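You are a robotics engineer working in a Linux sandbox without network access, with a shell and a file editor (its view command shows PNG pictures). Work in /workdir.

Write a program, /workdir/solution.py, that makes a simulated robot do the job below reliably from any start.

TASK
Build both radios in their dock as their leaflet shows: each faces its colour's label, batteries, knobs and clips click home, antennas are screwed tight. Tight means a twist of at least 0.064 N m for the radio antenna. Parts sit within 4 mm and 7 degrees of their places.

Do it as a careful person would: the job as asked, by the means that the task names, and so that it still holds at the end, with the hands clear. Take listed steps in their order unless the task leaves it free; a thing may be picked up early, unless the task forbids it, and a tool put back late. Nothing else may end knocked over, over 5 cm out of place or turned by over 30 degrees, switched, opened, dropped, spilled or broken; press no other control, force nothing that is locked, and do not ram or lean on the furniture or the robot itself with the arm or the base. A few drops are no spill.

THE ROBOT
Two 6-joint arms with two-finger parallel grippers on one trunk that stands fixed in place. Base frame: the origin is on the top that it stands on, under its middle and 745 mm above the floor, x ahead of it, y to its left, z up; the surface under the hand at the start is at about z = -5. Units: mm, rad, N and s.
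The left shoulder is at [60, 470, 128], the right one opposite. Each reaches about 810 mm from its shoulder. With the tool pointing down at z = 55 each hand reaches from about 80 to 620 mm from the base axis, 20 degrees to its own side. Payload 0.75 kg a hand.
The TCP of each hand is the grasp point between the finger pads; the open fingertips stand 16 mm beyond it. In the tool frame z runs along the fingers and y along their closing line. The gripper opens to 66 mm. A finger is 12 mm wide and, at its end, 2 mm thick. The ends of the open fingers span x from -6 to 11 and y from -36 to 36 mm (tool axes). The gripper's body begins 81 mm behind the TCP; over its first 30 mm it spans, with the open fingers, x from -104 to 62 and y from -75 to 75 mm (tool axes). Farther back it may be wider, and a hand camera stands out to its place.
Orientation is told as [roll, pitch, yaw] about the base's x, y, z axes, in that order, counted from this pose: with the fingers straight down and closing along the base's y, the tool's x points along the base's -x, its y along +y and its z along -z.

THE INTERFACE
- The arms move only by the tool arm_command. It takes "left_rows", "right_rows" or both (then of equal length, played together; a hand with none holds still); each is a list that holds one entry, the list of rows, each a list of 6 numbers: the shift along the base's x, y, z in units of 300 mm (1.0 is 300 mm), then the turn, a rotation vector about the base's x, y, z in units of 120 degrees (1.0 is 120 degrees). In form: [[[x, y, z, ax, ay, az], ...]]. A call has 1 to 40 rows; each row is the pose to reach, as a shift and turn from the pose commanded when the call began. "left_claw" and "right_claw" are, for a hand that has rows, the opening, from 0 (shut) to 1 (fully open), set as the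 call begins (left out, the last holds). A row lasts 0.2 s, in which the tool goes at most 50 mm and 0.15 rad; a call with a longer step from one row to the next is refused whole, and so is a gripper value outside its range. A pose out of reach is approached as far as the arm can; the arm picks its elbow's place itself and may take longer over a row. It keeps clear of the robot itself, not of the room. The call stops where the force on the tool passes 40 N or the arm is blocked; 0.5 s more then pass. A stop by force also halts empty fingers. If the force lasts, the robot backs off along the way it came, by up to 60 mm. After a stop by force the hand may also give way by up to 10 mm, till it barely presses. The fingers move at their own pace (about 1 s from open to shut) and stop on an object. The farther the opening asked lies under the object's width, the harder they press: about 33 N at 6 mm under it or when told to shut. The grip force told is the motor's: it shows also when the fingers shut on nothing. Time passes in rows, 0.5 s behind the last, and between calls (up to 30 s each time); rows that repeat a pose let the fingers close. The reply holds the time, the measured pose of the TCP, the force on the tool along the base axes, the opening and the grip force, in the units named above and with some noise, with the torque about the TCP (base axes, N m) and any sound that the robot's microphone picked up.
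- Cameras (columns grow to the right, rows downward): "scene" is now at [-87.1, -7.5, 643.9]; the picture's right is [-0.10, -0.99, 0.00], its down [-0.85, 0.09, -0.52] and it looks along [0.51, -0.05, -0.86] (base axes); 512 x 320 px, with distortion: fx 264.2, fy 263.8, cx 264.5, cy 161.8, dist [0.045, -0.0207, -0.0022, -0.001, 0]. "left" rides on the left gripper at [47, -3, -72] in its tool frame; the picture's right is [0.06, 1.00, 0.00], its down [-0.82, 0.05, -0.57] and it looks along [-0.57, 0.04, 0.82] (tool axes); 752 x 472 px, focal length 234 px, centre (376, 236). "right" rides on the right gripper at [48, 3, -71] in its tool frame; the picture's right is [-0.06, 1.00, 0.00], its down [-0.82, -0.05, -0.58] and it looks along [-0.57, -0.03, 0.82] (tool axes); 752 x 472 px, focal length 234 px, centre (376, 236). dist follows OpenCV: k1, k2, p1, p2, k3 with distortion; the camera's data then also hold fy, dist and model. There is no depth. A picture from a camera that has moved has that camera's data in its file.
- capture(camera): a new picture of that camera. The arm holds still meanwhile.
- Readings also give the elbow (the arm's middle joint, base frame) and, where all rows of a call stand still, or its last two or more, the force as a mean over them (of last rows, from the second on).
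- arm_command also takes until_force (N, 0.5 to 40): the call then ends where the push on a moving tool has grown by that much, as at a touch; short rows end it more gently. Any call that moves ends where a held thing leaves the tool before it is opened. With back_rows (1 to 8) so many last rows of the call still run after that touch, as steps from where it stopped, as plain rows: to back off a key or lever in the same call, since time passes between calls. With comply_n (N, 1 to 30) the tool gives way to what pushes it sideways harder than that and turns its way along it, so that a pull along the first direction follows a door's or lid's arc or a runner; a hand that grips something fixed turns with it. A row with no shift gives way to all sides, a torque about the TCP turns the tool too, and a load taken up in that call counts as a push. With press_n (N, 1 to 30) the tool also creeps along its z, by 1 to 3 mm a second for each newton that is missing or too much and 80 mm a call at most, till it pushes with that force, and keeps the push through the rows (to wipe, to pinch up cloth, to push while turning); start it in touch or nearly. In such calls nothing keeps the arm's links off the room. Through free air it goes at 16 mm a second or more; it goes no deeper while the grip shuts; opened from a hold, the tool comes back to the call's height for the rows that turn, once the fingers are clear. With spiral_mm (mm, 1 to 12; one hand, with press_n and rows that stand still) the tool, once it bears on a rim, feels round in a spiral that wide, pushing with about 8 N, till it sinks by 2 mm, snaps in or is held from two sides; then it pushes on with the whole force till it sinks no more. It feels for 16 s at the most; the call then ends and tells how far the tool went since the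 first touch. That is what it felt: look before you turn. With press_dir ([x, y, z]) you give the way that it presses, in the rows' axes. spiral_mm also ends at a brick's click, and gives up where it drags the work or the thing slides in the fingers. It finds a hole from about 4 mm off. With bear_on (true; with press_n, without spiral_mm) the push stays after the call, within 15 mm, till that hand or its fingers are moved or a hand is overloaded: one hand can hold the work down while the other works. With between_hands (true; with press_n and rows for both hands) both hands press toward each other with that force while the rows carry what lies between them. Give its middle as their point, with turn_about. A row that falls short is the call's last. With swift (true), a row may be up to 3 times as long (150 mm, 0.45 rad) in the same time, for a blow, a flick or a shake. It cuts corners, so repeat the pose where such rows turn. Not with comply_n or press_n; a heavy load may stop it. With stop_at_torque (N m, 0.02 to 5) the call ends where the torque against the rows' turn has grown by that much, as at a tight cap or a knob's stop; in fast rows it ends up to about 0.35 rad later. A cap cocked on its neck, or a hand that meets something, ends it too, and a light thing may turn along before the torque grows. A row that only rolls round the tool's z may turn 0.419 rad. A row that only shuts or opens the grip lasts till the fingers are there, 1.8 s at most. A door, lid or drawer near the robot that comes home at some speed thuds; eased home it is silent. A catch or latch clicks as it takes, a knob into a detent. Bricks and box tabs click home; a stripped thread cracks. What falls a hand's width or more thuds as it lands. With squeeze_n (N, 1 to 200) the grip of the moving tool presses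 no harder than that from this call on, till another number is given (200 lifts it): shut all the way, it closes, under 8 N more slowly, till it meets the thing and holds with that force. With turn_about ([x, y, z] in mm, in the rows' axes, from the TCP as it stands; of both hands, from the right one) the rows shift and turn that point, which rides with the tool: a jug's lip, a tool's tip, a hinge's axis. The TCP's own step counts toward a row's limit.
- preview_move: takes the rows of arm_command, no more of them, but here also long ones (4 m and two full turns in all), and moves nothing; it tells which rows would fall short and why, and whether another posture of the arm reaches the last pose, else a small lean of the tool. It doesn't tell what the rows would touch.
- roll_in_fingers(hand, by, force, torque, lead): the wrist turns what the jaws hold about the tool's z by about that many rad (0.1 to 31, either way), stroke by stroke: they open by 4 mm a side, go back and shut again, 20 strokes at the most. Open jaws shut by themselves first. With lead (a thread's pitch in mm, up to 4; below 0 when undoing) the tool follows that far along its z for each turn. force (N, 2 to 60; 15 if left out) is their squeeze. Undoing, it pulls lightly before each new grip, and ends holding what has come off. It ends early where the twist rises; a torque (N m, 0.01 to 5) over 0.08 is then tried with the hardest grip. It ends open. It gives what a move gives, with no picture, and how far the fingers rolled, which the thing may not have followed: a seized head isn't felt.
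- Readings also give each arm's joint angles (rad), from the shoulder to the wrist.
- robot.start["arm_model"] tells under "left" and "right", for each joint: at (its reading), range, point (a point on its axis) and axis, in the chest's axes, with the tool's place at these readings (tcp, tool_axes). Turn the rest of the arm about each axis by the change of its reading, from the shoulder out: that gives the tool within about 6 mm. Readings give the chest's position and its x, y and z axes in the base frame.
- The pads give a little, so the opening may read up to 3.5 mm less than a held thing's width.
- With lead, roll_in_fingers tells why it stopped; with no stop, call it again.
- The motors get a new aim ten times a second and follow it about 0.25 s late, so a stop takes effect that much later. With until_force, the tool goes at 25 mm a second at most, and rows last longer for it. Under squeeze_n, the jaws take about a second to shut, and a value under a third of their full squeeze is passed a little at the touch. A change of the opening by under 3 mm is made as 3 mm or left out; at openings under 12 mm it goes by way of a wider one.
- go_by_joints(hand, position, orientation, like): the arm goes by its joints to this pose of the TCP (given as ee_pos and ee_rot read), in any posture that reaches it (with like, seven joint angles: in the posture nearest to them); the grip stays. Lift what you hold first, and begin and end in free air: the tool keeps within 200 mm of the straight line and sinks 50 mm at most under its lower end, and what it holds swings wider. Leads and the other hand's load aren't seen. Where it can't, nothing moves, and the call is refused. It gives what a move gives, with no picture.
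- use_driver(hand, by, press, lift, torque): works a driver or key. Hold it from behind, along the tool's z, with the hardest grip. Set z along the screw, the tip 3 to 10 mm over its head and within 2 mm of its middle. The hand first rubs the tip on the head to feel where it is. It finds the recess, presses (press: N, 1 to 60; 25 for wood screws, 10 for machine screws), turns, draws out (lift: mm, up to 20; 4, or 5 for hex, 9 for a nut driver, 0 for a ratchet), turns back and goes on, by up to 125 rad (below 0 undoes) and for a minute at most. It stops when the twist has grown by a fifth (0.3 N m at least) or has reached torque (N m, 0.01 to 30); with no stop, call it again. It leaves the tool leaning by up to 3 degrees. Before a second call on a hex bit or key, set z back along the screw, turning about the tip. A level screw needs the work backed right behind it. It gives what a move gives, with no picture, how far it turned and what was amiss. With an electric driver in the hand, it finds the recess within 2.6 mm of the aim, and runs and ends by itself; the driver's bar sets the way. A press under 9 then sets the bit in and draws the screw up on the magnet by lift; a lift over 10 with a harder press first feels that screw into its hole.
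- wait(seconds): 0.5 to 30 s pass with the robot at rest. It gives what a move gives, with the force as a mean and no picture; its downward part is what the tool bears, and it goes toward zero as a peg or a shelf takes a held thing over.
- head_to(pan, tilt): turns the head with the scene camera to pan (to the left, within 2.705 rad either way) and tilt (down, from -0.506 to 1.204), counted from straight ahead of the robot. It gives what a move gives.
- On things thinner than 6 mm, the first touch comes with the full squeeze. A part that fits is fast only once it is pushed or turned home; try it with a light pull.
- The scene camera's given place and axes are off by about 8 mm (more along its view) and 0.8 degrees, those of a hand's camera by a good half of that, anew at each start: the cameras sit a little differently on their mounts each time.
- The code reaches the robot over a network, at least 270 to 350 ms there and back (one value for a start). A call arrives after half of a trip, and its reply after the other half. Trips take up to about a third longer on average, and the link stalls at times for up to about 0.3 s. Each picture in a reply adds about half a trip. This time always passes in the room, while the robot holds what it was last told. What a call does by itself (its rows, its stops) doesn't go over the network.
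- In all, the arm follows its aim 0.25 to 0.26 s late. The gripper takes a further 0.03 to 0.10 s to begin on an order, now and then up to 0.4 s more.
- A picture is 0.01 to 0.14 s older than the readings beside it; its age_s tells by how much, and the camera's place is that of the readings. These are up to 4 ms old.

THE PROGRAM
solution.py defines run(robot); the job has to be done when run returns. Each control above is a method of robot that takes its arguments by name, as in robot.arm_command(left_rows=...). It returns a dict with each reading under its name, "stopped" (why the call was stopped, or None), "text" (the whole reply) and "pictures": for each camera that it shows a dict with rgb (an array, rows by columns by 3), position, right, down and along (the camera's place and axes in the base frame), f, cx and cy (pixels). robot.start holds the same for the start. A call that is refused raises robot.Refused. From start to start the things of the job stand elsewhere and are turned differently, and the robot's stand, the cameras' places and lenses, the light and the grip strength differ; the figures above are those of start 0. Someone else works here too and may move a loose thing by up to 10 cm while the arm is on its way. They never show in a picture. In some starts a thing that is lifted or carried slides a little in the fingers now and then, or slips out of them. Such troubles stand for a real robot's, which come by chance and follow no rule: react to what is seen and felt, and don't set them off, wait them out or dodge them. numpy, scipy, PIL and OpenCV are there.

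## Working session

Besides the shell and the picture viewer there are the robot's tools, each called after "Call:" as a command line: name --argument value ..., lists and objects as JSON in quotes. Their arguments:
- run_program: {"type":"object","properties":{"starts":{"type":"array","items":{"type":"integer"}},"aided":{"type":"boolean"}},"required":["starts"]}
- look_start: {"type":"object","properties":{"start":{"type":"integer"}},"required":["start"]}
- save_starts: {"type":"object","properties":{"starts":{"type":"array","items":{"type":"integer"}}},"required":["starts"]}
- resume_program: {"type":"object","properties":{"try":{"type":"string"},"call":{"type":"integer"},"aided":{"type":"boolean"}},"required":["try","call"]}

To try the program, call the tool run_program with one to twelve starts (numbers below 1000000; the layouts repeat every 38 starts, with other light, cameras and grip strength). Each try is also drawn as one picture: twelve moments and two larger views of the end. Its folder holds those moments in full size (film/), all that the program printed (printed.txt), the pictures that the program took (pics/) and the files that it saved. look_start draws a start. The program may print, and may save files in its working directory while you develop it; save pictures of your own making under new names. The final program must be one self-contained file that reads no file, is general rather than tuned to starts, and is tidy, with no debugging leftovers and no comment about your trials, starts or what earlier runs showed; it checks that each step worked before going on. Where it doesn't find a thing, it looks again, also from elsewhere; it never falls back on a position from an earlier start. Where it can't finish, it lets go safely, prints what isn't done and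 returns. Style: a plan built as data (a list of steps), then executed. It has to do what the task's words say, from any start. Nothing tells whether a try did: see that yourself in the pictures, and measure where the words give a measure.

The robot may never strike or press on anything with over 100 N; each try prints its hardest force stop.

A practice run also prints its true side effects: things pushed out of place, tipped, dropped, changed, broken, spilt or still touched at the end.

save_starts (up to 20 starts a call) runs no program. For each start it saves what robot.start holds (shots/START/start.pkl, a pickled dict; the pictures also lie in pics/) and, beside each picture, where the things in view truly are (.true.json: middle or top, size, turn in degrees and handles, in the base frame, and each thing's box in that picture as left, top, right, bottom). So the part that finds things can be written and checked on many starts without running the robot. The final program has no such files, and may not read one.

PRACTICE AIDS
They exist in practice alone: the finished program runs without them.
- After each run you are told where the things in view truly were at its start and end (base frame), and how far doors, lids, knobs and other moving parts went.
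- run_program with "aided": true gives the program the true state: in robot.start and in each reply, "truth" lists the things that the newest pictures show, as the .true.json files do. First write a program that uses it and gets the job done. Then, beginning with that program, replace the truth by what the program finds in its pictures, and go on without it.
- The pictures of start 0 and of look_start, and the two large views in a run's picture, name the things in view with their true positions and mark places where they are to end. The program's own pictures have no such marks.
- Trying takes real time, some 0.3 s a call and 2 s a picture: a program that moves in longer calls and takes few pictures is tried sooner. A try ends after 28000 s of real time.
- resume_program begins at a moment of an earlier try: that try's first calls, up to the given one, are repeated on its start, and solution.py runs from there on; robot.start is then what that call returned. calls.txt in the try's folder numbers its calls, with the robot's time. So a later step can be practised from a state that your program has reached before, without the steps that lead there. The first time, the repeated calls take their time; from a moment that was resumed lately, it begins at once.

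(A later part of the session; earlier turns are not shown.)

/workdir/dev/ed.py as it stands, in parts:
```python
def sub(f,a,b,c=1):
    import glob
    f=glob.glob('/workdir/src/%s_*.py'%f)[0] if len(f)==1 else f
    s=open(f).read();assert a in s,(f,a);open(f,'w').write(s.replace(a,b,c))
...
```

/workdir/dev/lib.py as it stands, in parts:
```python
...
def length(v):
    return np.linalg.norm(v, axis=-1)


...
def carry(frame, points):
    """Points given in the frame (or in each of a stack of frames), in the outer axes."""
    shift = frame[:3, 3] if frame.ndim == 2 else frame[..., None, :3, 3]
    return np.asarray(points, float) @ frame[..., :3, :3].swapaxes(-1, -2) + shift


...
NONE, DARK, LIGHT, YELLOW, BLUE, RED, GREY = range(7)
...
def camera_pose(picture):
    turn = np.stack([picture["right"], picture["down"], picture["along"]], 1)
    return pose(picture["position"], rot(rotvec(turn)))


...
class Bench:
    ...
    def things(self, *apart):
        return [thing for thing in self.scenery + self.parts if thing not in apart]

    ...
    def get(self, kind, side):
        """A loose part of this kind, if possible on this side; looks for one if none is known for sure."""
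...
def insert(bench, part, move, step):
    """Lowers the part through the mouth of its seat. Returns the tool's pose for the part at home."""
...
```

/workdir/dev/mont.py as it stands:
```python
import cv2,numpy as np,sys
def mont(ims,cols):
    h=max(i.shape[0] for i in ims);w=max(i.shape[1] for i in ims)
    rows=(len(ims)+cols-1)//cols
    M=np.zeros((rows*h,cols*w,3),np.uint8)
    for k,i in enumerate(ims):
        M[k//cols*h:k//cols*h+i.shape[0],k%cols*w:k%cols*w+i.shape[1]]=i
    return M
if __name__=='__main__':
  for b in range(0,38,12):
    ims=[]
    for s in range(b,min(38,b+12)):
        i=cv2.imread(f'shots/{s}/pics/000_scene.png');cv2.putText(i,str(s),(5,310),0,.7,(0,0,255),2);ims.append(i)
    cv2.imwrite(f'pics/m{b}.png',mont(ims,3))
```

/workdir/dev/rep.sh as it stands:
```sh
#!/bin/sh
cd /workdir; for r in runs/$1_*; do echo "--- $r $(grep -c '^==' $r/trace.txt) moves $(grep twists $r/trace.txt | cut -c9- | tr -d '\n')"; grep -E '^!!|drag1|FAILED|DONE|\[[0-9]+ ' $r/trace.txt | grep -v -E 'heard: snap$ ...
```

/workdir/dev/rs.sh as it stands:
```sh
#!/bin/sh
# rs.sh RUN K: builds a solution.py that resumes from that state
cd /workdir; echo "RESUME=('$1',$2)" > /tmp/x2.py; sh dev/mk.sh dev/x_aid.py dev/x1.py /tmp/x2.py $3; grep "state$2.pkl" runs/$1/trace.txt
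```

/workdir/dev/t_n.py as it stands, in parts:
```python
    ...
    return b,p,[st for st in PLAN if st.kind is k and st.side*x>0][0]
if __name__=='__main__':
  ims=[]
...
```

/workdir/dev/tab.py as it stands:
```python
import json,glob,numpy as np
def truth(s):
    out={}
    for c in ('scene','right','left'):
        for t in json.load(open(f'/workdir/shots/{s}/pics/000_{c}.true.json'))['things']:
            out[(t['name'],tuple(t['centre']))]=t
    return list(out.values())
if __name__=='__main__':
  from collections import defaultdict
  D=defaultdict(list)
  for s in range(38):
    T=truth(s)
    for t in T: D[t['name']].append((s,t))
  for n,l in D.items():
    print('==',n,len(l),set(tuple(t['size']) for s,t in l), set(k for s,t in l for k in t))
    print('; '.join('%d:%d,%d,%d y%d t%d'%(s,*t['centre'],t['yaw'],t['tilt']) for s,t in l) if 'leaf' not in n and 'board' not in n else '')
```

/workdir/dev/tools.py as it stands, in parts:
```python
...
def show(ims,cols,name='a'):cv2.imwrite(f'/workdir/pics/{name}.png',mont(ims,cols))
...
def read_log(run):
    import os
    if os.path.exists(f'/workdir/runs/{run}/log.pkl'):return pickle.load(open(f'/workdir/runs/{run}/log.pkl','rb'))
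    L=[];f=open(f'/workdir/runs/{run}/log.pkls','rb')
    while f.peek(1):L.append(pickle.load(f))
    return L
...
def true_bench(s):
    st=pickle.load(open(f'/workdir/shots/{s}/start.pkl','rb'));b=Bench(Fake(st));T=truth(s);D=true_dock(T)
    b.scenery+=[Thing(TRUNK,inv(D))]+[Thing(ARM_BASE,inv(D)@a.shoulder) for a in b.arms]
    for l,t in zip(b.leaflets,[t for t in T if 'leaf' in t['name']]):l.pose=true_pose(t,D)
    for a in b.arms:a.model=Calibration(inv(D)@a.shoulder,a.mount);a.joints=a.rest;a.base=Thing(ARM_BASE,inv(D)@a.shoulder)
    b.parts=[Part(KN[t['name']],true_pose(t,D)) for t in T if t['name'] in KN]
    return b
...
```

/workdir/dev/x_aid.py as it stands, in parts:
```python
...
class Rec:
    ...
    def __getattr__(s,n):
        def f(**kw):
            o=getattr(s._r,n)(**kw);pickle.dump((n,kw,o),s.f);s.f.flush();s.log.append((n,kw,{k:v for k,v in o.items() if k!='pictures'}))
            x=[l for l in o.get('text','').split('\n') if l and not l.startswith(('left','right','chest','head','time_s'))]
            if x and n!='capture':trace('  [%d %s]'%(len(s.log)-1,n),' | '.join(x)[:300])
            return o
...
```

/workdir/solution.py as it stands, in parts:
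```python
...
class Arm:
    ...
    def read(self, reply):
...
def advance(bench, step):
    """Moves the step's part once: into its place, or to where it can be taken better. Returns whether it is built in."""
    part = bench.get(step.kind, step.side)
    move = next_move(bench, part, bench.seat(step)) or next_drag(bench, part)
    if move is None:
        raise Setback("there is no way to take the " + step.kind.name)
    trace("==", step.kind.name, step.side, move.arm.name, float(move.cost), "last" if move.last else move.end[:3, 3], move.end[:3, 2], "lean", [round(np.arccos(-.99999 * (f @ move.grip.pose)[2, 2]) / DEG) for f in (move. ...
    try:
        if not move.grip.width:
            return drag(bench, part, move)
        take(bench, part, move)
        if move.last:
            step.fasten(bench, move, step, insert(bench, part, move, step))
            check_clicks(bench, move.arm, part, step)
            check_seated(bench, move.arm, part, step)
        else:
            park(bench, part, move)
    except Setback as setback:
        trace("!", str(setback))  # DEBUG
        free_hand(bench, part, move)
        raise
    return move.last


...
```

```bash
cd /workdir && python - <<'E'
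import re
s=open('dev/x_aid.py').read()
s=s.replace("not l.startswith(('left','right','chest','head','time_s'))","not l.startswith(('left','right','chest','head','time_s','stops so far'))")
open('dev/x_aid.py','w').write(s)
s=open('dev/rep.sh').read()
s=s.replace("'heard: snap$|","'stops so far: [0-9]*, the hardest at [0-9]* N$|heard: snap$|").replace("| cut -c1-110;","| cut -c1-110 | head -${N:-14};")
open('dev/rep.sh','w').write(s)
E
cat > dev/clean.sh <<'E'
#!/bin/sh
# builds the final solution.py without the debugging lines
cd /workdir; cat src/*.py | grep -v '# DEBUG$' | python -c "
import sys,re
s=sys.stdin.read()
s=s.replace('''    except Setback as setback:
        free_hand''','''    except Setback:
        free_hand''')
s=re.sub(r'\n{4,}','\n\n\n',s)
open('solution.py','w').write(s)"
python -c "import ast;ast.parse(open('/workdir/solution.py').read())"; wc -l solution.py
E
cat dev/tools.py dev/rs.sh dev/vs.py dev/ed.py; ls runs | tail -30; df -h /workdir | tail -1; grep -v 'stops so far: [0-9]*, the hardest at [0-9]* N$' runs/030_start20/trace.txt | grep -n -E 'battery|^!|\[' | head -80
```

```text
import sys,pickle,json,glob,time
sys.path.insert(0,'/workdir/dev')
from lib import *
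import lib
from mont import mont
from tab import truth
np.set_printoptions(precision=2,suppress=True,linewidth=200)
def draw(v,things,z=2,bx=None,tag=None,col=(0,255,0),others=()):
    bx=bx or (0,0,v.rgb.shape[1],v.rgb.shape[0])
    im=cv2.warpAffine(v.rgb[...,::-1].copy(),np.array([[z,0,-bx[0]*z+(z-1)/2],[0,z,-bx[1]*z+(z-1)/2]],float),(int((bx[2]-bx[0])*z),int((bx[3]-bx[1])*z)),flags=cv2.INTER_CUBIC)
    if things:
        for p in (v.project(v.outlines(things,others)[0])+.5-bx[:2])*z-.5:cv2.circle(im,(int(p[0]*8),int(p[1]*8)),5,col,-1,cv2.LINE_AA,3)
    if tag is not None: cv2.putText(im,str(tag),(3,14),0,.5,(0,0,255),1)
    return im
def around(v,p,r):
    u=v.project(np.array(p)[None])[0];return (int(u[0])-r,int(u[1])-r,int(u[0])+r,int(u[1])+r)
def show(ims,cols,name='a'):cv2.imwrite(f'/workdir/pics/{name}.png',mont(ims,cols))
def true_dock(T):
    A=sorted([t['centre'] for t in T if 'antenna' in t['name']],key=lambda c:-c[1]);A=np.array(A,float)
    R=rot(swing(X,unit((A[-1]-A[0])*(1,1,0))));return pose((A[0]+A[-1])/2-R@(0,70,42.5),R)
HALF={'body':59,'battery':39,'clip':34,'grey':11,'red':8.5,'antenna':42.5,'leaflet':132.5}
def true_pose(t,dock):
    h=[v for k,v in HALF.items() if k in t['name']]
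    return inv(dock)@pose(t['centre'],rot(Z*t['yaw']*DEG)@rot(X*t['tilt']*DEG))@pose(-Z*(h[0] if h else 0))
def read_log(run):
    import os
    if os.path.exists(f'/workdir/runs/{run}/log.pkl'):return pickle.load(open(f'/workdir/runs/{run}/log.pkl','rb'))
    L=[];f=open(f'/workdir/runs/{run}/log.pkls','rb')
    while f.peek(1):L.append(pickle.load(f))
    return L
class Fake:
    def __init__(s,start):s.start=start
    def capture(s,**k):return s.next
    def arm_command(s,**k):return s.start
def rebuild(run,upto=18):
    L=read_log(run);r=Fake(L[0][2]);b=Bench(r);b.truth={}
    for n,kw,o in L:
        if len(b.views)>=upto:break
        for t in o.get('truth') or []:b.truth[t['name'],tuple(np.round(np.array(t['centre'])/1))]=t
        r.next=o
        if n=='capture':
            if kw['camera']=='scene':b.find_bearings()
            else:
                a=b.arms[kw['camera']=='right'];b.look(a);vs=[v for v in b.views if v.arm is a]
                if len(vs)==9:b.see_fingers(a,vs)
        else:
            for a in b.arms:a.read(o)
    T=[]
    for l in b.leaflets:place_leaflet(l,b.views)
    for t in b.truth.values():
        if not any(t['name']==u['name'] and length(np.subtract(t['centre'],u['centre']))<14 for u in T):T.append(t)
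    b.truth=T;b.D=true_dock(T)
    return b
KN={'yellow radio body':YELLOW_BODY,'blue radio body':BLUE_BODY,'battery pack':BATTERIES,'belt clip':CLIPS,'grey channel knob':GREY_KNOBS,'red volume knob':RED_KNOBS,'radio antenna':ANTENNAS}
def true_bench(s):
    st=pickle.load(open(f'/workdir/shots/{s}/start.pkl','rb'));b=Bench(Fake(st));T=truth(s);D=true_dock(T)
    b.scenery+=[Thing(TRUNK,inv(D))]+[Thing(ARM_BASE,inv(D)@a.shoulder) for a in b.arms]
    for l,t in zip(b.leaflets,[t for t in T if 'leaf' in t['name']]):l.pose=true_pose(t,D)
    for a in b.arms:a.model=Calibration(inv(D)@a.shoulder,a.mount);a.joints=a.rest;a.base=Thing(ARM_BASE,inv(D)@a.shoulder)
    b.parts=[Part(KN[t['name']],true_pose(t,D)) for t in T if t['name'] in KN]
    return b
def _named(robot):
    d={k:v for k,v in lib.__dict__.items() if isinstance(v,(Shape,Thing,Kind))};d.update({'STAND%d'%i:t for i,t in enumerate(STANDS)});return d
def cached(run):
    import os
    f='/tmp/bench_%s.pkl'%run
    if not os.path.exists(f):
        b=rebuild(run);ids={id(v):k for k,v in _named(0).items()};b.robot.next=None
        for v in b.views:v.blurred={}
        class P(pickle.Pickler):
            def persistent_id(s,o):return ids.get(id(o))
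        with open(f,'wb') as h:P(h).dump(b)
    class U(pickle.Unpickler):
        def persistent_load(s,k):return _named(0)[k]
    return U(open(f,'rb')).load()
RUNS=['012_start0','012_start5','021_start4']+['024_start%d'%s for s in (3,7,13,14,15,17,20,26,34,37)]
class Replay:
    class Refused(Exception):pass
    def __init__(s,run):s.L=read_log(run);s.start=s.L[0][2];s.i=0
    def __getattr__(s,n):
        def f(**kw):
            s.i+=1;assert s.L[s.i][0]==n,(s.i,n,s.L[s.i][0]);return s.L[s.i][2]
        return f
def _gs(v):return {k:x for k,x in v.__dict__.items() if k not in('tone','white')}|{'blurred':{}}
View.__getstate__=_gs
def dump(o,f):
    ids={id(v):k for k,v in _named(0).items()}
    class P(pickle.Pickler):
        def persistent_id(s,o):return 'robot' if isinstance(o,(Replay,)) else ids.get(id(o))
    with open(f,'wb') as h:P(h).dump(o)
def load(f):
    class U(pickle.Unpickler):
        def persistent_load(s,k):return None if k=='robot' else _named(0)[k]
    return U(open(f,'rb')).load()
lib.trace=lib.debug_view=lib.debug_guess=lib.debug_truth=lambda *a:0
#!/bin/sh
# rs.sh RUN K: builds a solution.py that resumes from that state
cd /workdir; echo "RESUME=('$1',$2)" > /tmp/x2.py; sh dev/mk.sh dev/x_aid.py dev/x1.py /tmp/x2.py $3; grep "state$2.pkl" runs/$1/trace.txt
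import sys,cv2
sys.path.insert(0,'/workdir/dev')
from mont import mont
import os
r=sys.argv[1];n=sys.argv[2:];x0,y0,x1,y1=eval(os.environ.get('BOX','300,180,720,520'));c=min(len(n),3 if len(n)!=4 else 2);s=min(1,1300/(x1-x0)/c)
ims=[]
for k in n:
    im=cv2.resize(cv2.imread('/workdir/runs/%s/v%04d.jpg'%(r,int(k)))[y0:y1,x0:x1],None,fx=s,fy=s,interpolation=cv2.INTER_AREA);cv2.putText(im,k,(3,14),0,.5,(0,0,255),1);ims.append(im)
cv2.imwrite('/workdir/pics/a.png',mont(ims,c))
def sub(f,a,b,c=1):
    import glob
    f=glob.glob('/workdir/src/%s_*.py'%f)[0] if len(f)==1 else f
    s=open(f).read();assert a in s,(f,a);open(f,'w').write(s.replace(a,b,c))
def cut(f,a,z,b):
    "replace from a up to (not including) z; z=None: to the end"
    import glob
    f=glob.glob('/workdir/src/%s_*.py'%f)[0] if len(f)==1 else f
    s=open(f).read();i=s.index(a);j=len(s) if z is None else s.index(z,i+1);open(f,'w').write(s[:i]+b+s[j:])
021_start4
024_start13
024_start14
024_start15
024_start17
024_start20
024_start26
024_start3
024_start34
024_start37
024_start7
025_start2
025_start5
026_start5
029_start0
029_start1
029_start2
029_start3
029_start4
029_start6
029_start7
029_start8
030_start13
030_start15
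030_start16
030_start20
030_start26
030_start29
030_start34
030_start36
/dev/vda        252G  8.7G   73G  11% /
6:  found battery (-187.2 -1.7 9.5) 0.90/1.00 tilt 90 err 2.0
11:  found battery (75 88.3 8.3) 0.74/0.89 tilt 90 err 1.1
22:== yellow body -1 right 24.63 (174.8 89.9 -1.1) (0 0 1) lean [20, 60] (22, 34, 0.0)
28:== yellow body -1 right 7.4 last (0 0 1) lean [0, 0] (22, 34, 0.0)
39:== blue body 1 right 23.39 (149.9 50.2 -1.1) (0 0 1) lean [30, 30] (22, 34, 0.0)
45:== blue body 1 right 5.34 last (0 0 1) lean [0, 0] (22, 34, 0.0)
57:== battery -1 left 33.12 (-149.9 -10.1 -0.6) (0 0 1) lean [30, 60] (48, 60, 1.5)
58:  #145 battery 0.98 true (-168.2 -35.2 7.5) err (-0.2 -0.3 1.5) tilt 90/90
61:  #156 battery 0.99 moved (-0.1 0.5 -1.1 0.3 -0.2 -0.2) true (-155.8 -4.3 34.5) err (0.5 0.9 0.8) tilt 0/0
63:== battery -1 left 13.42 last (0 0 1) lean [0, 0] (48, 60, 0.5)
64:  #164 battery 0.91 true (-152.6 -12.3 -0.5) err (0.5 0.8 -0.1) tilt 0/0
67:  [169 arm_command] stopped in row 5 (left hand): the held thing left the tool; the commanded pose is now the measured one
68:! the left arm was stopped in row 5 (left hand): the held thing left the tool; the commanded pose is now the measured one
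69:!! the left arm was stopped in row 5 (left hand): the held thing left the tool; the commanded pose is now the measured one
70:== battery -1 right 76.66 (200 -69 7.4) (0 1 0) lean [60, 60] (48, 54, 4.0)
71:  #175 battery 0.97 true (114.3 86.8 7.6) err (-0.4 0.6 0.8) tilt 90/90
74:  [184 arm_command] stopped in row 39 (right hand): the held thing left the tool; the commanded pose is now the measured one
75:! the right arm was stopped in row 39 (right hand): the held thing left the tool; the commanded pose is now the measured one
76:!! the right arm was stopped in row 39 (right hand): the held thing left the tool; the commanded pose is now the measured one
77:  found battery (202.2 -32 9.3) 0.88/1.00 tilt 90 err 2.0
78:== battery -1 right 36.44 (224.8 -70 -0.6) (0 0 1) lean [30, 60] (48, 60, 1.5)
79:  #200 battery 1.00 true (202 -70.4 7.3) err (-0.6 -0.4 1.4) tilt 90/90
82:  #210 battery 1.00 moved (0 -0.2 0.1 -0.1 0.2 0) true (234 -67.1 37.5) err (-0.3 -0.6 1.3) tilt 1/1
84:== battery -1 right 16.34 last (0 0 1) lean [0, 0] (48, 60, 0.5)
85:  #219 battery 0.91 true (226.3 -72.8 -0.5) err (-0.1 -0.2 0) tilt 0/0
88:  #230 battery 0.99 moved (0.4 -0.2 0.2 0 -0.7 0.5) true (-61.2 26.8 127.3) err (-0.2 -0.4 -1) tilt 12/12
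90:  #232 battery 0.99 moved (0 0 -1.8 0 0.2 -0.1) true (-48.8 13.6 99.5) err (-0.5 -0.2 0.6) tilt 1/1
99:  [245 arm_command] heard: snap
101:  #249 battery 1.00 true (-49.3 10.8 45.5) err (-0.6 -0.3 0.5) tilt 0/2
104:  found battery (-188.3 24.1 9) 0.82/0.97 tilt 90 err 1.5
105:== battery 1 left 36.62 (20.1 -165.1 -10.6) (0 0 1) lean [38, 52] (48, 60, 1.5)
106:  #287 battery 1.00 true (-161.8 -4.4 7.5) err (-0.3 0 1.5) tilt 90/90
109:  #294 battery 0.85 moved (0.3 0.3 -0.4 -0.8 -0.1 0.4) true (12.6 -160.1 24.5) err (0.2 0.3 0.2) tilt 1/1
111:== battery 1 right 12.62 last (0 0 1) lean [0, 0] (48, 60, 0.5)
112:  #303 battery 0.99 true (23.1 -165.3 -10.5) err (-0.5 -0.4 0) tilt 0/0
115:  #311 battery 1.00 moved (0.3 -0.1 -0.9 0.1 -0.2 -0.2) true (48.1 20.7 132.5) err (-0.1 -0.8 0.7) tilt 1/1
117:  #313 battery 1.00 moved (0 0 0 -0.1 0 -0.1) true (51.3 15 107.5) err (-0.3 -0.7 0.7) tilt 1/1
123:  [321 arm_command] heard: snap
125:  #325 battery 0.79 true (50.5 11.8 46.5) err (0.1 0.9 0) tilt 2/1
130:== grey knob -1 right 55.13 (252.8 -59.4 7.3) (-0.3 -1 0) lean [1, 0] (22, 34, 2.5)
136:== grey knob -1 right 33.22 (200 -90 -0.4) (0 0 1) lean [30, 60] (14.8, 26.8, 1.5)
142:== grey knob -1 right 10.49 last (0 0 1) lean [0, 1] (14.8, 26.8, 0.0)
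154:  [385 arm_command] heard: snap
160:== grey knob 1 right 51.11 (252.8 -59.4 7.3) (-0.3 -1 0) lean [15, 15] (14.8, 26.8, 1.5)
166:== grey knob 1 right 30.63 (200 -90 -0.4) (0 0 1) lean [30, 60] (14.8, 26.8, 1.5)
172:== grey knob 1 right 7.9 last (0 0 1) lean [0, 1] (14.8, 26.8, 0.0)
184:  [447 arm_command] heard: snap
189:== red knob -1 left 11.14 last (0 0 1) lean [1, 1] (14.2, 26.2, 0.0)
201:  [472 arm_command] heard: snap
207:== red knob 1 right 17.08 last (0 0 1) lean [3, 1] (14.2, 26.2, 1.5)
218:  [506 arm_command] heard: snap
223:== clip -1 left 42.21 (-325 -32 7) (0 0 1) lean [7, 60] (30, 42, 0.5)
229:== clip -1 left 22.77 last (0 0 1) lean [0, 1] (30, 42, 3.0)
241:  [547 arm_command] heard: snap
246:== clip 1 right 49.52 (325 -28 7) (0 0 1) lean [33, 38] (30, 36, 5.0)
252:== clip 1 right 21.66 last (0 0 1) lean [0, 1] (30, 42, 3.0)
265:  [595 arm_command] heard: snap
270:== antenna -1 left 6.72 last (0 0 1) lean [1, 2] (15, 27, 0.0)
283:  [647 arm_command] stopped in row 17 (left hand): the torque grew by the amount asked; the commanded pose is now the measured one
289:== antenna 1 right 6.1 last (0 0 1) lean [1, 2] (15, 27, 0.0)
303:  [702 arm_command] stopped in row 17 (right hand): the torque grew by the amount asked; the commanded pose is now the measured one
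```

```bash
cd /workdir && BOX=200,100,820,620 python dev/vs.py 030_start20 287 294 303 311 313 325; grep -i -E 'batter' runs/030_start20/*.txt | grep -v trace | head; ls runs/030_start20 | grep -v '^v0' 
```

```text
calls.txt
film
film.png
log.pkls
pics
printed.txt
solution.py
state0.pkl
state1.pkl
state10.pkl
state11.pkl
state2.pkl
state3.pkl
state4.pkl
state5.pkl
state6.pkl
state7.pkl
state8.pkl
state9.pkl
trace.txt
```

View /workdir/pics/a.png

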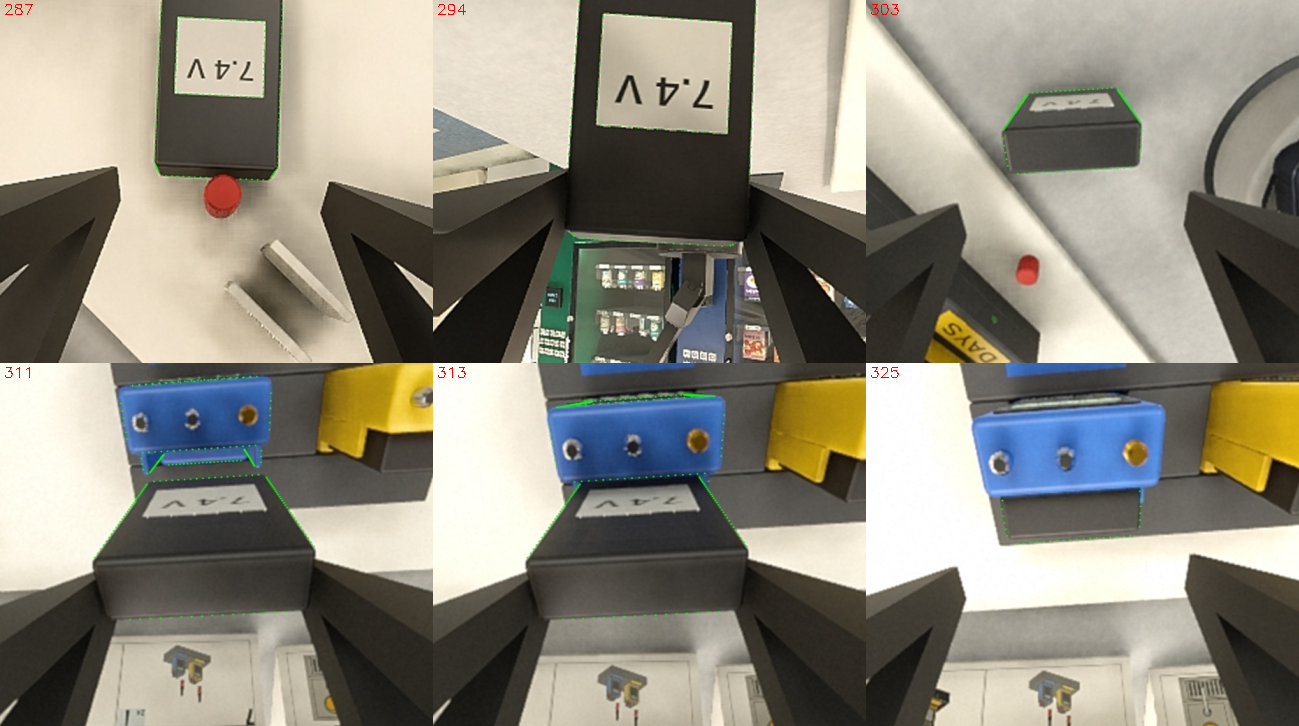

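```bash
cd /workdir && grep -n -E '#[0-9]+ battery' runs/029_start0/trace.txt runs/029_start2/trace.txt | cut -c1-60; BOX=200,100,820,620 python dev/vs.py 030_start20 200 210 219 230 232 249; cp pics/a.png pics/b.png
```

```text
runs/029_start0/trace.txt:62:  #146 battery 0.97 true (-332.
runs/029_start0/trace.txt:65:  #153 battery 0.99 moved (0.2 
runs/029_start0/trace.txt:68:  #160 battery 1.00 true (-176.
runs/029_start0/trace.txt:71:  #168 battery 1.00 moved (0.8 
runs/029_start0/trace.txt:73:  #170 battery 1.00 moved (0.1 
runs/029_start0/trace.txt:81:  #179 battery 0.92 true (-50.6
runs/029_start0/trace.txt:85:  #182 battery 1.00 true (404.3
runs/029_start0/trace.txt:88:  #190 battery 0.99 moved (0.5 
runs/029_start0/trace.txt:91:  #198 battery 1.00 true (201.2
runs/029_start0/trace.txt:94:  #207 battery 0.99 moved (0.3 
runs/029_start0/trace.txt:97:  #214 battery 0.93 true (227.2
runs/029_start0/trace.txt:100:  #221 battery 1.00 moved (0.6
runs/029_start0/trace.txt:102:  #223 battery 1.00 moved (0.2
runs/029_start0/trace.txt:108:  #233 battery 0.96 true (49.1
runs/029_start2/trace.txt:43:  #89 battery 1.00 true (-196.4
runs/029_start2/trace.txt:46:  #97 battery 0.96 moved (0.3 -
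runs/029_start2/trace.txt:49:  #105 battery 1.00 true (-179.
runs/029_start2/trace.txt:52:  #115 battery 1.00 moved (0.6 
runs/029_start2/trace.txt:54:  #117 battery 1.00 moved (0 0 
runs/029_start2/trace.txt:61:  #128 battery 0.93 true (-50.1
runs/029_start2/trace.txt:65:  #131 battery 1.00 true (123 -
runs/029_start2/trace.txt:68:  #138 battery 1.00 moved (0 0 
runs/029_start2/trace.txt:71:  #145 battery 1.00 true (176.6
runs/029_start2/trace.txt:74:  #152 battery 0.95 moved (0.6 
runs/029_start2/trace.txt:77:  #159 battery 1.00 true (178 -
runs/029_start2/trace.txt:80:  #166 battery 0.99 moved (0.2 
runs/029_start2/trace.txt:82:  #168 battery 0.98 moved (0 0 
runs/029_start2/trace.txt:90:  #180 battery 0.52 true (51.3 
```

View /workdir/pics/b.png

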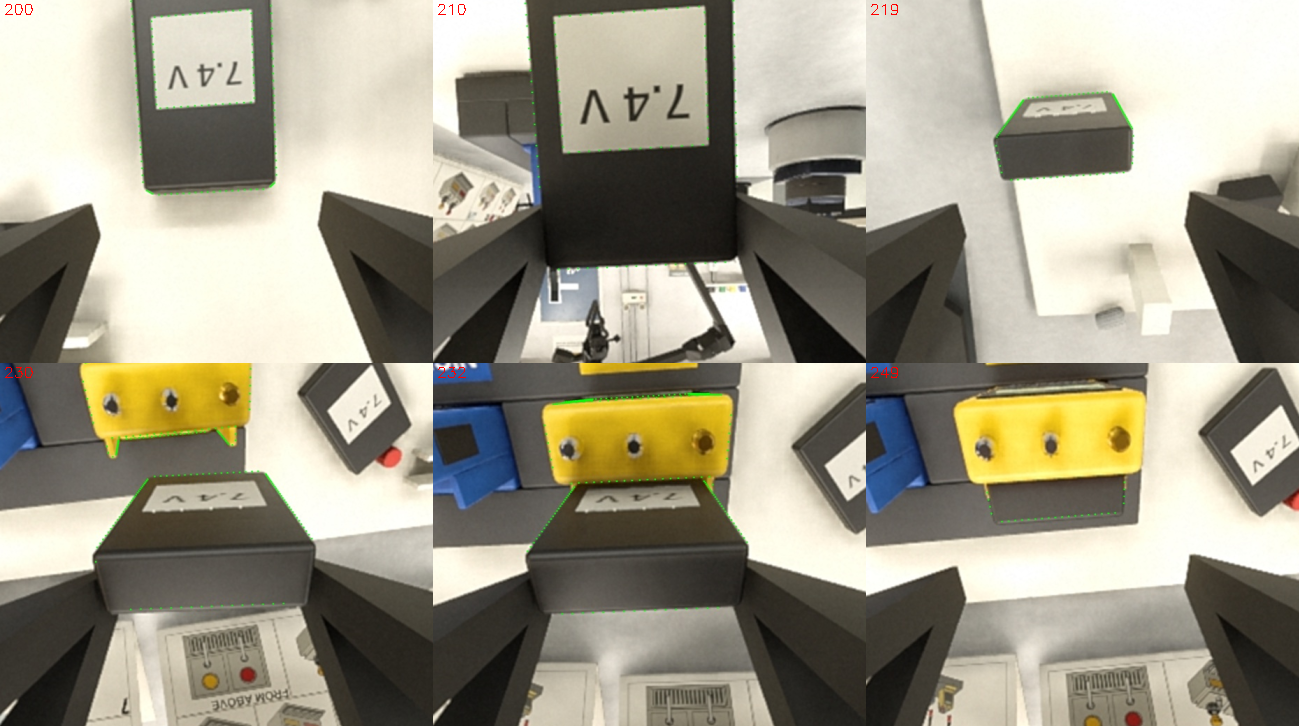

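```bash
cd /workdir && cat > /tmp/t.py <<'E'
import sys;sys.path.insert(0,'dev')
from tools import *
ims=[]
for run,ns in (('030_start20',(145,156,164,175,200,210,219,230,287,294,303,311)),):
    L=read_log(run)
    for n in ns:
        o=L[n][2];p=list(o['pictures'].values())[0]
        T=[t for t in o['truth'] if 'batt' in t['name']]
        t=min(T,key=lambda t:length(np.subtract(t['centre'],p['position'])))
        print(n,t)
        im=cv2.resize(np.ascontiguousarray(p['rgb'][40:260,266:486,::-1]),None,fx=1.5,fy=1.5,interpolation=cv2.INTER_CUBIC);cv2.putText(im,'%d %d'%(n,t['yaw']),(3,14),0,.5,(0,0,255),1);ims.append(im)
show(ims,4)
E
python /tmp/t.py | cut -c1-250
```

```text
145 {'name': 'battery pack', 'centre': [239.0, 155.0, 16.0], 'size': [48.0, 16.0, 78.0], 'yaw': 129.0, 'tilt': 90, 'foot_top_z': [8.0, 24.0]}
156 {'name': 'battery pack', 'centre': [241.0, 123.0, 82.0], 'size': [48.0, 16.0, 78.0], 'yaw': -36.0, 'tilt': 0, 'foot_top_z': [43.0, 121.0]}
164 {'name': 'battery pack', 'centre': [234.0, 119.0, 47.0], 'size': [48.0, 16.0, 78.0], 'yaw': -36.0, 'tilt': 0, 'foot_top_z': [8.0, 86.0]}
175 {'name': 'battery pack', 'centre': [369.0, -90.0, 16.0], 'size': [48.0, 16.0, 78.0], 'yaw': -172.0, 'tilt': 90, 'foot_top_z': [8.0, 24.0]}
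200 {'name': 'battery pack', 'centre': [272.0, -235.0, 16.0], 'size': [48.0, 16.0, 78.0], 'yaw': 98.0, 'tilt': 90, 'foot_top_z': [8.0, 24.0]}
210 {'name': 'battery pack', 'centre': [241.0, -271.0, 85.0], 'size': [48.0, 16.0, 78.0], 'yaw': -171.0, 'tilt': 1, 'foot_top_z': [46.0, 125.0]}
219 {'name': 'battery pack', 'centre': [235.0, -265.0, 47.0], 'size': [48.0, 16.0, 78.0], 'yaw': -170.0, 'tilt': 0, 'foot_top_z': [8.0, 86.0]}
230 {'name': 'battery pack', 'centre': [283.0, 28.0, 174.0], 'size': [48.0, 16.0, 78.0], 'yaw': -81.0, 'tilt': 12, 'foot_top_z': [131.0, 217.0]}
287 {'name': 'battery pack', 'centre': [264.0, 160.0, 16.0], 'size': [48.0, 16.0, 78.0], 'yaw': -38.0, 'tilt': 90, 'foot_top_z': [8.0, 24.0]}
294 {'name': 'battery pack', 'centre': [114.0, -68.0, 72.0], 'size': [48.0, 16.0, 78.0], 'yaw': 160.0, 'tilt': 1, 'foot_top_z': [33.0, 111.0]}
303 {'name': 'battery pack', 'centre': [111.0, -79.0, 37.0], 'size': [48.0, 16.0, 78.0], 'yaw': 159.0, 'tilt': 0, 'foot_top_z': [-2.0, 76.0]}
311 {'name': 'battery pack', 'centre': [298.0, -74.0, 180.0], 'size': [48.0, 16.0, 78.0], 'yaw': 99.0, 'tilt': 1, 'foot_top_z': [141.0, 219.0]}
```

View /workdir/pics/a.png

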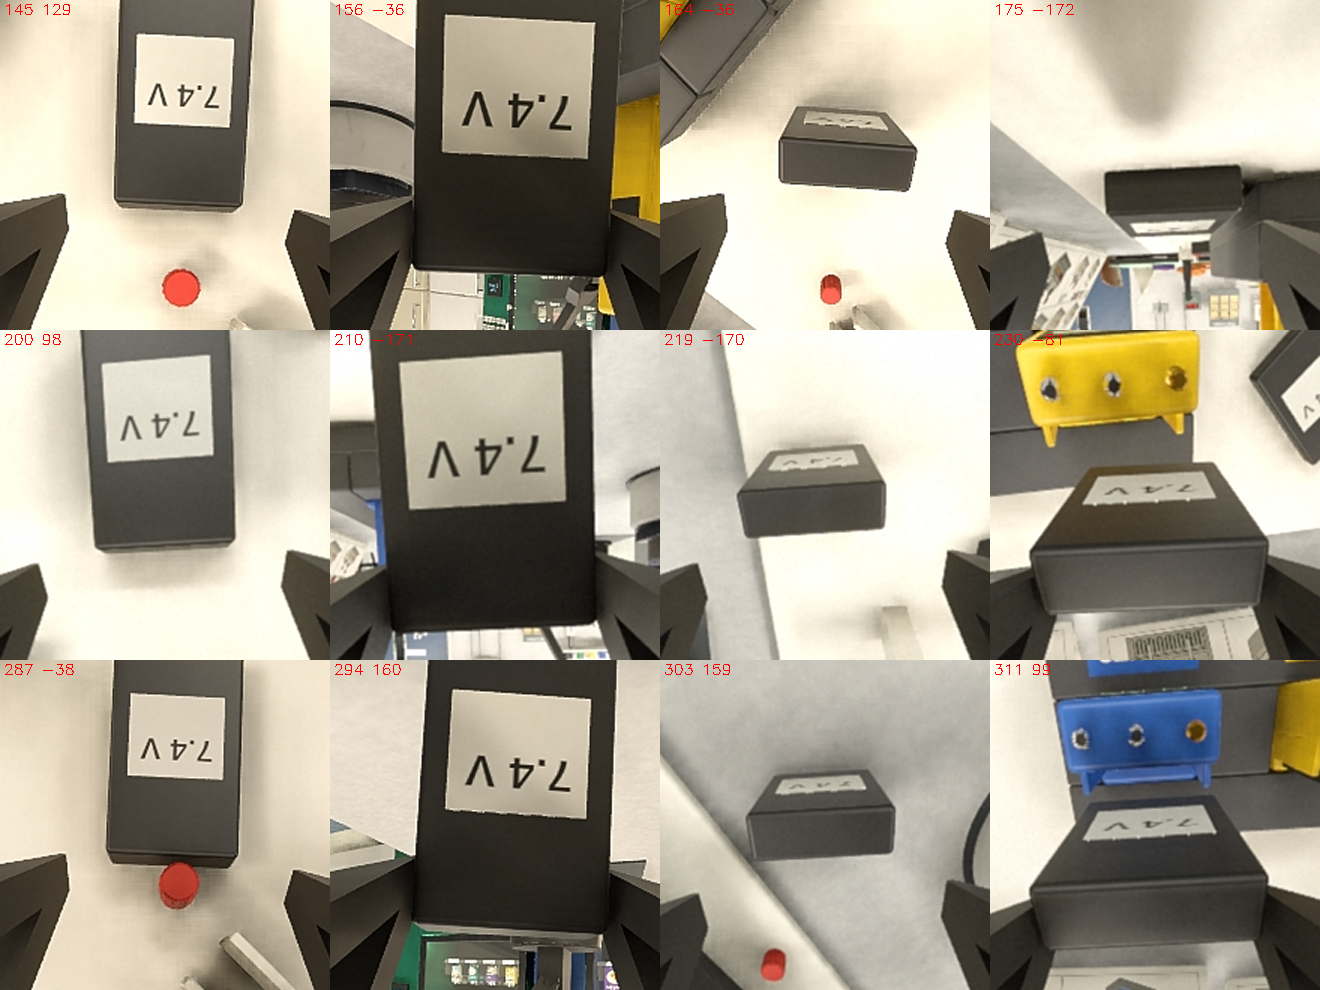

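```bash
cd /workdir; cat dev/t_n.py dev/t_n2.py dev/t_plan.py; cat > /tmp/t.py <<'E'
import sys;sys.path.insert(0,'dev')
from tools import *
def top(b,tag,S=.62):
    im=np.full((int(720*S),int(1100*S),3),255,np.uint8)
    P=lambda p:np.round((np.asarray(p)[...,:2]*(1,-1)+(550,380))*S).astype(np.int32)
    for t in b.things():
        for s in t.shape.solids:
            c={YELLOW:(0,200,230),BLUE:(230,80,0),RED:(0,0,255),DARK:(0,0,0),GREY:(130,130,130)}.get(s.ink,(160,200,160))
            cv2.polylines(im,[cv2.convexHull(P(carry(t.pose,s.corners)))],True,c,1,cv2.LINE_AA)
    cv2.putText(im,str(tag),(3,14),0,.5,(0,0,255),1);return im
if __name__=='__main__':show([top(true_bench(s),s) for s in map(int,sys.argv[1:])],2)
E
cp /tmp/t.py dev/top.py; python dev/top.py 16 26 29 36 13 34
```

```text
from tools import *
C=[(13,BATTERIES,40,93),(16,BATTERIES,-38,83),(16,CLIPS,-280,99),(20,BATTERIES,75,87),(26,BATTERIES,-31,-96),(26,CLIPS,-347,24),(29,BATTERIES,73,-91),(34,BATTERIES,14,-104),(36,CLIPS,378,-24)]
def case(s,k,x,y):
    b=true_bench(s);p=min([p for p in b.parts if p.kind is k],key=lambda p:length(p.middle[:2]-(x,y)))
    for st in PLAN:
        if st.kind is k:break
        q=max([q for q in b.loose() if q.kind is st.kind],key=lambda q:q.middle[0]*st.side)
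        if st.side in b.radios:b.parts.remove(q);h=b.radios[st.side];h.shape=h.shape.joined(q.shape,st.seat)
        else:q.pose=b.seat(st);b.radios[st.side]=q
    return b,p,[st for st in PLAN if st.kind is k and st.side*x>0][0]
if __name__=='__main__':
  ims=[]
  for c in C:
    b,p,st=case(*c);im=np.full((300,400,3),255,np.uint8)
    for t in sorted(b.things(),key=lambda t:t is not BOARD):
        for s in t.shape.solids:
            P=carry(t.pose,s.corners)[:,:2];P=(P[:,None]+s.rounding*np.array([(1,0),(0,1),(-1,0),(0,-1)])).reshape(-1,2);u=cv2.convexHull(((P-p.middle[:2])*(2,-2)+(200,150)).astype(np.int32))
            cv2.polylines(im,[u],True,(0,0,255) if t is p else (0,0,0),1)
    h=hold_costs(b,p,p.pose[None]);b0=true_bench(c[0]);p0=min(b0.parts,key=lambda q:length(q.middle-p.middle))
    cv2.putText(im,'%d n=%d early %d z%.0f ax %s'%(c[0],np.isfinite(h).sum(),np.isfinite(hold_costs(b0,p0,p0.pose[None])).sum(),p.middle[2],p.pose[2,:3].round(1)),(3,14),0,.5,(255,0,0),1);ims.append(cv2.rectangle(im,(0,0),(399,299),(128,128,128)))
  show(ims,3)
from t_n import *
for c in C[int(sys.argv[1])::2]:
    b,p,st=case(*c);o=[];t0=time.time()
    for k in range(3):
        m=next_drag(b,p)
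        if not m:o+=['NONE'];break
        o+=[m.arm.name,'%.0f'%m.cost,(m.end-m.start)[:2,3].round(),'lean %.0f'%(np.arccos(-(m.start@m.grip.pose)[2,2])/DEG)];p.pose=m.end;m=next_move(b,p,b.seat(st))
        if m:o+=['-> %.0f'%m.cost];break
    print(c[0],p.kind.name,*o,'%.0fs'%(time.time()-t0))
from tools import *
SEAT=[(BATTERIES,(0,10,26)),(GREY_KNOBS,(0,-9,110)),(RED_KNOBS,(19.3,-9,110)),(CLIPS,(0,13,49)),(ANTENNAS,(-19.3,-9,110))]
for s in map(int,sys.argv[1:]):
    b=true_bench(s);t0=time.time();o=[];R={}
    for kind,side,seat in [(YELLOW_BODY,-1,None),(BLUE_BODY,1,None)]+[(k,sd,st) for k,st in SEAT for sd in SIDES]:
        c=[p for p in b.parts if p.kind is kind]
        if not c:o.append(kind.name[:2]+'?');continue
        p=max(c,key=lambda p:p.middle[0]*side)
        goal=pose((50*side,0,20)) if seat is None else R[side].pose@pose(seat)
        d=kind.name[:2]+':'
        for n in range(6):
            m=next_move(b,p,goal)
            if m is None:d+='NONE(%d,%d)'%tuple(p.middle[:2]);break
            if n==0:d+='%d'%m.cost
            d+=m.arm.name[0].upper();p.pose=m.end
            if m.last:break
        p.pose=goal
        if seat is None:R[side]=p
        else:R[side].shape=R[side].shape.joined(p.shape,seat);b.parts.remove(p)
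        o.append(d)
    print(s,' '.join(o),'%ds'%(time.time()-t0),flush=True)
```

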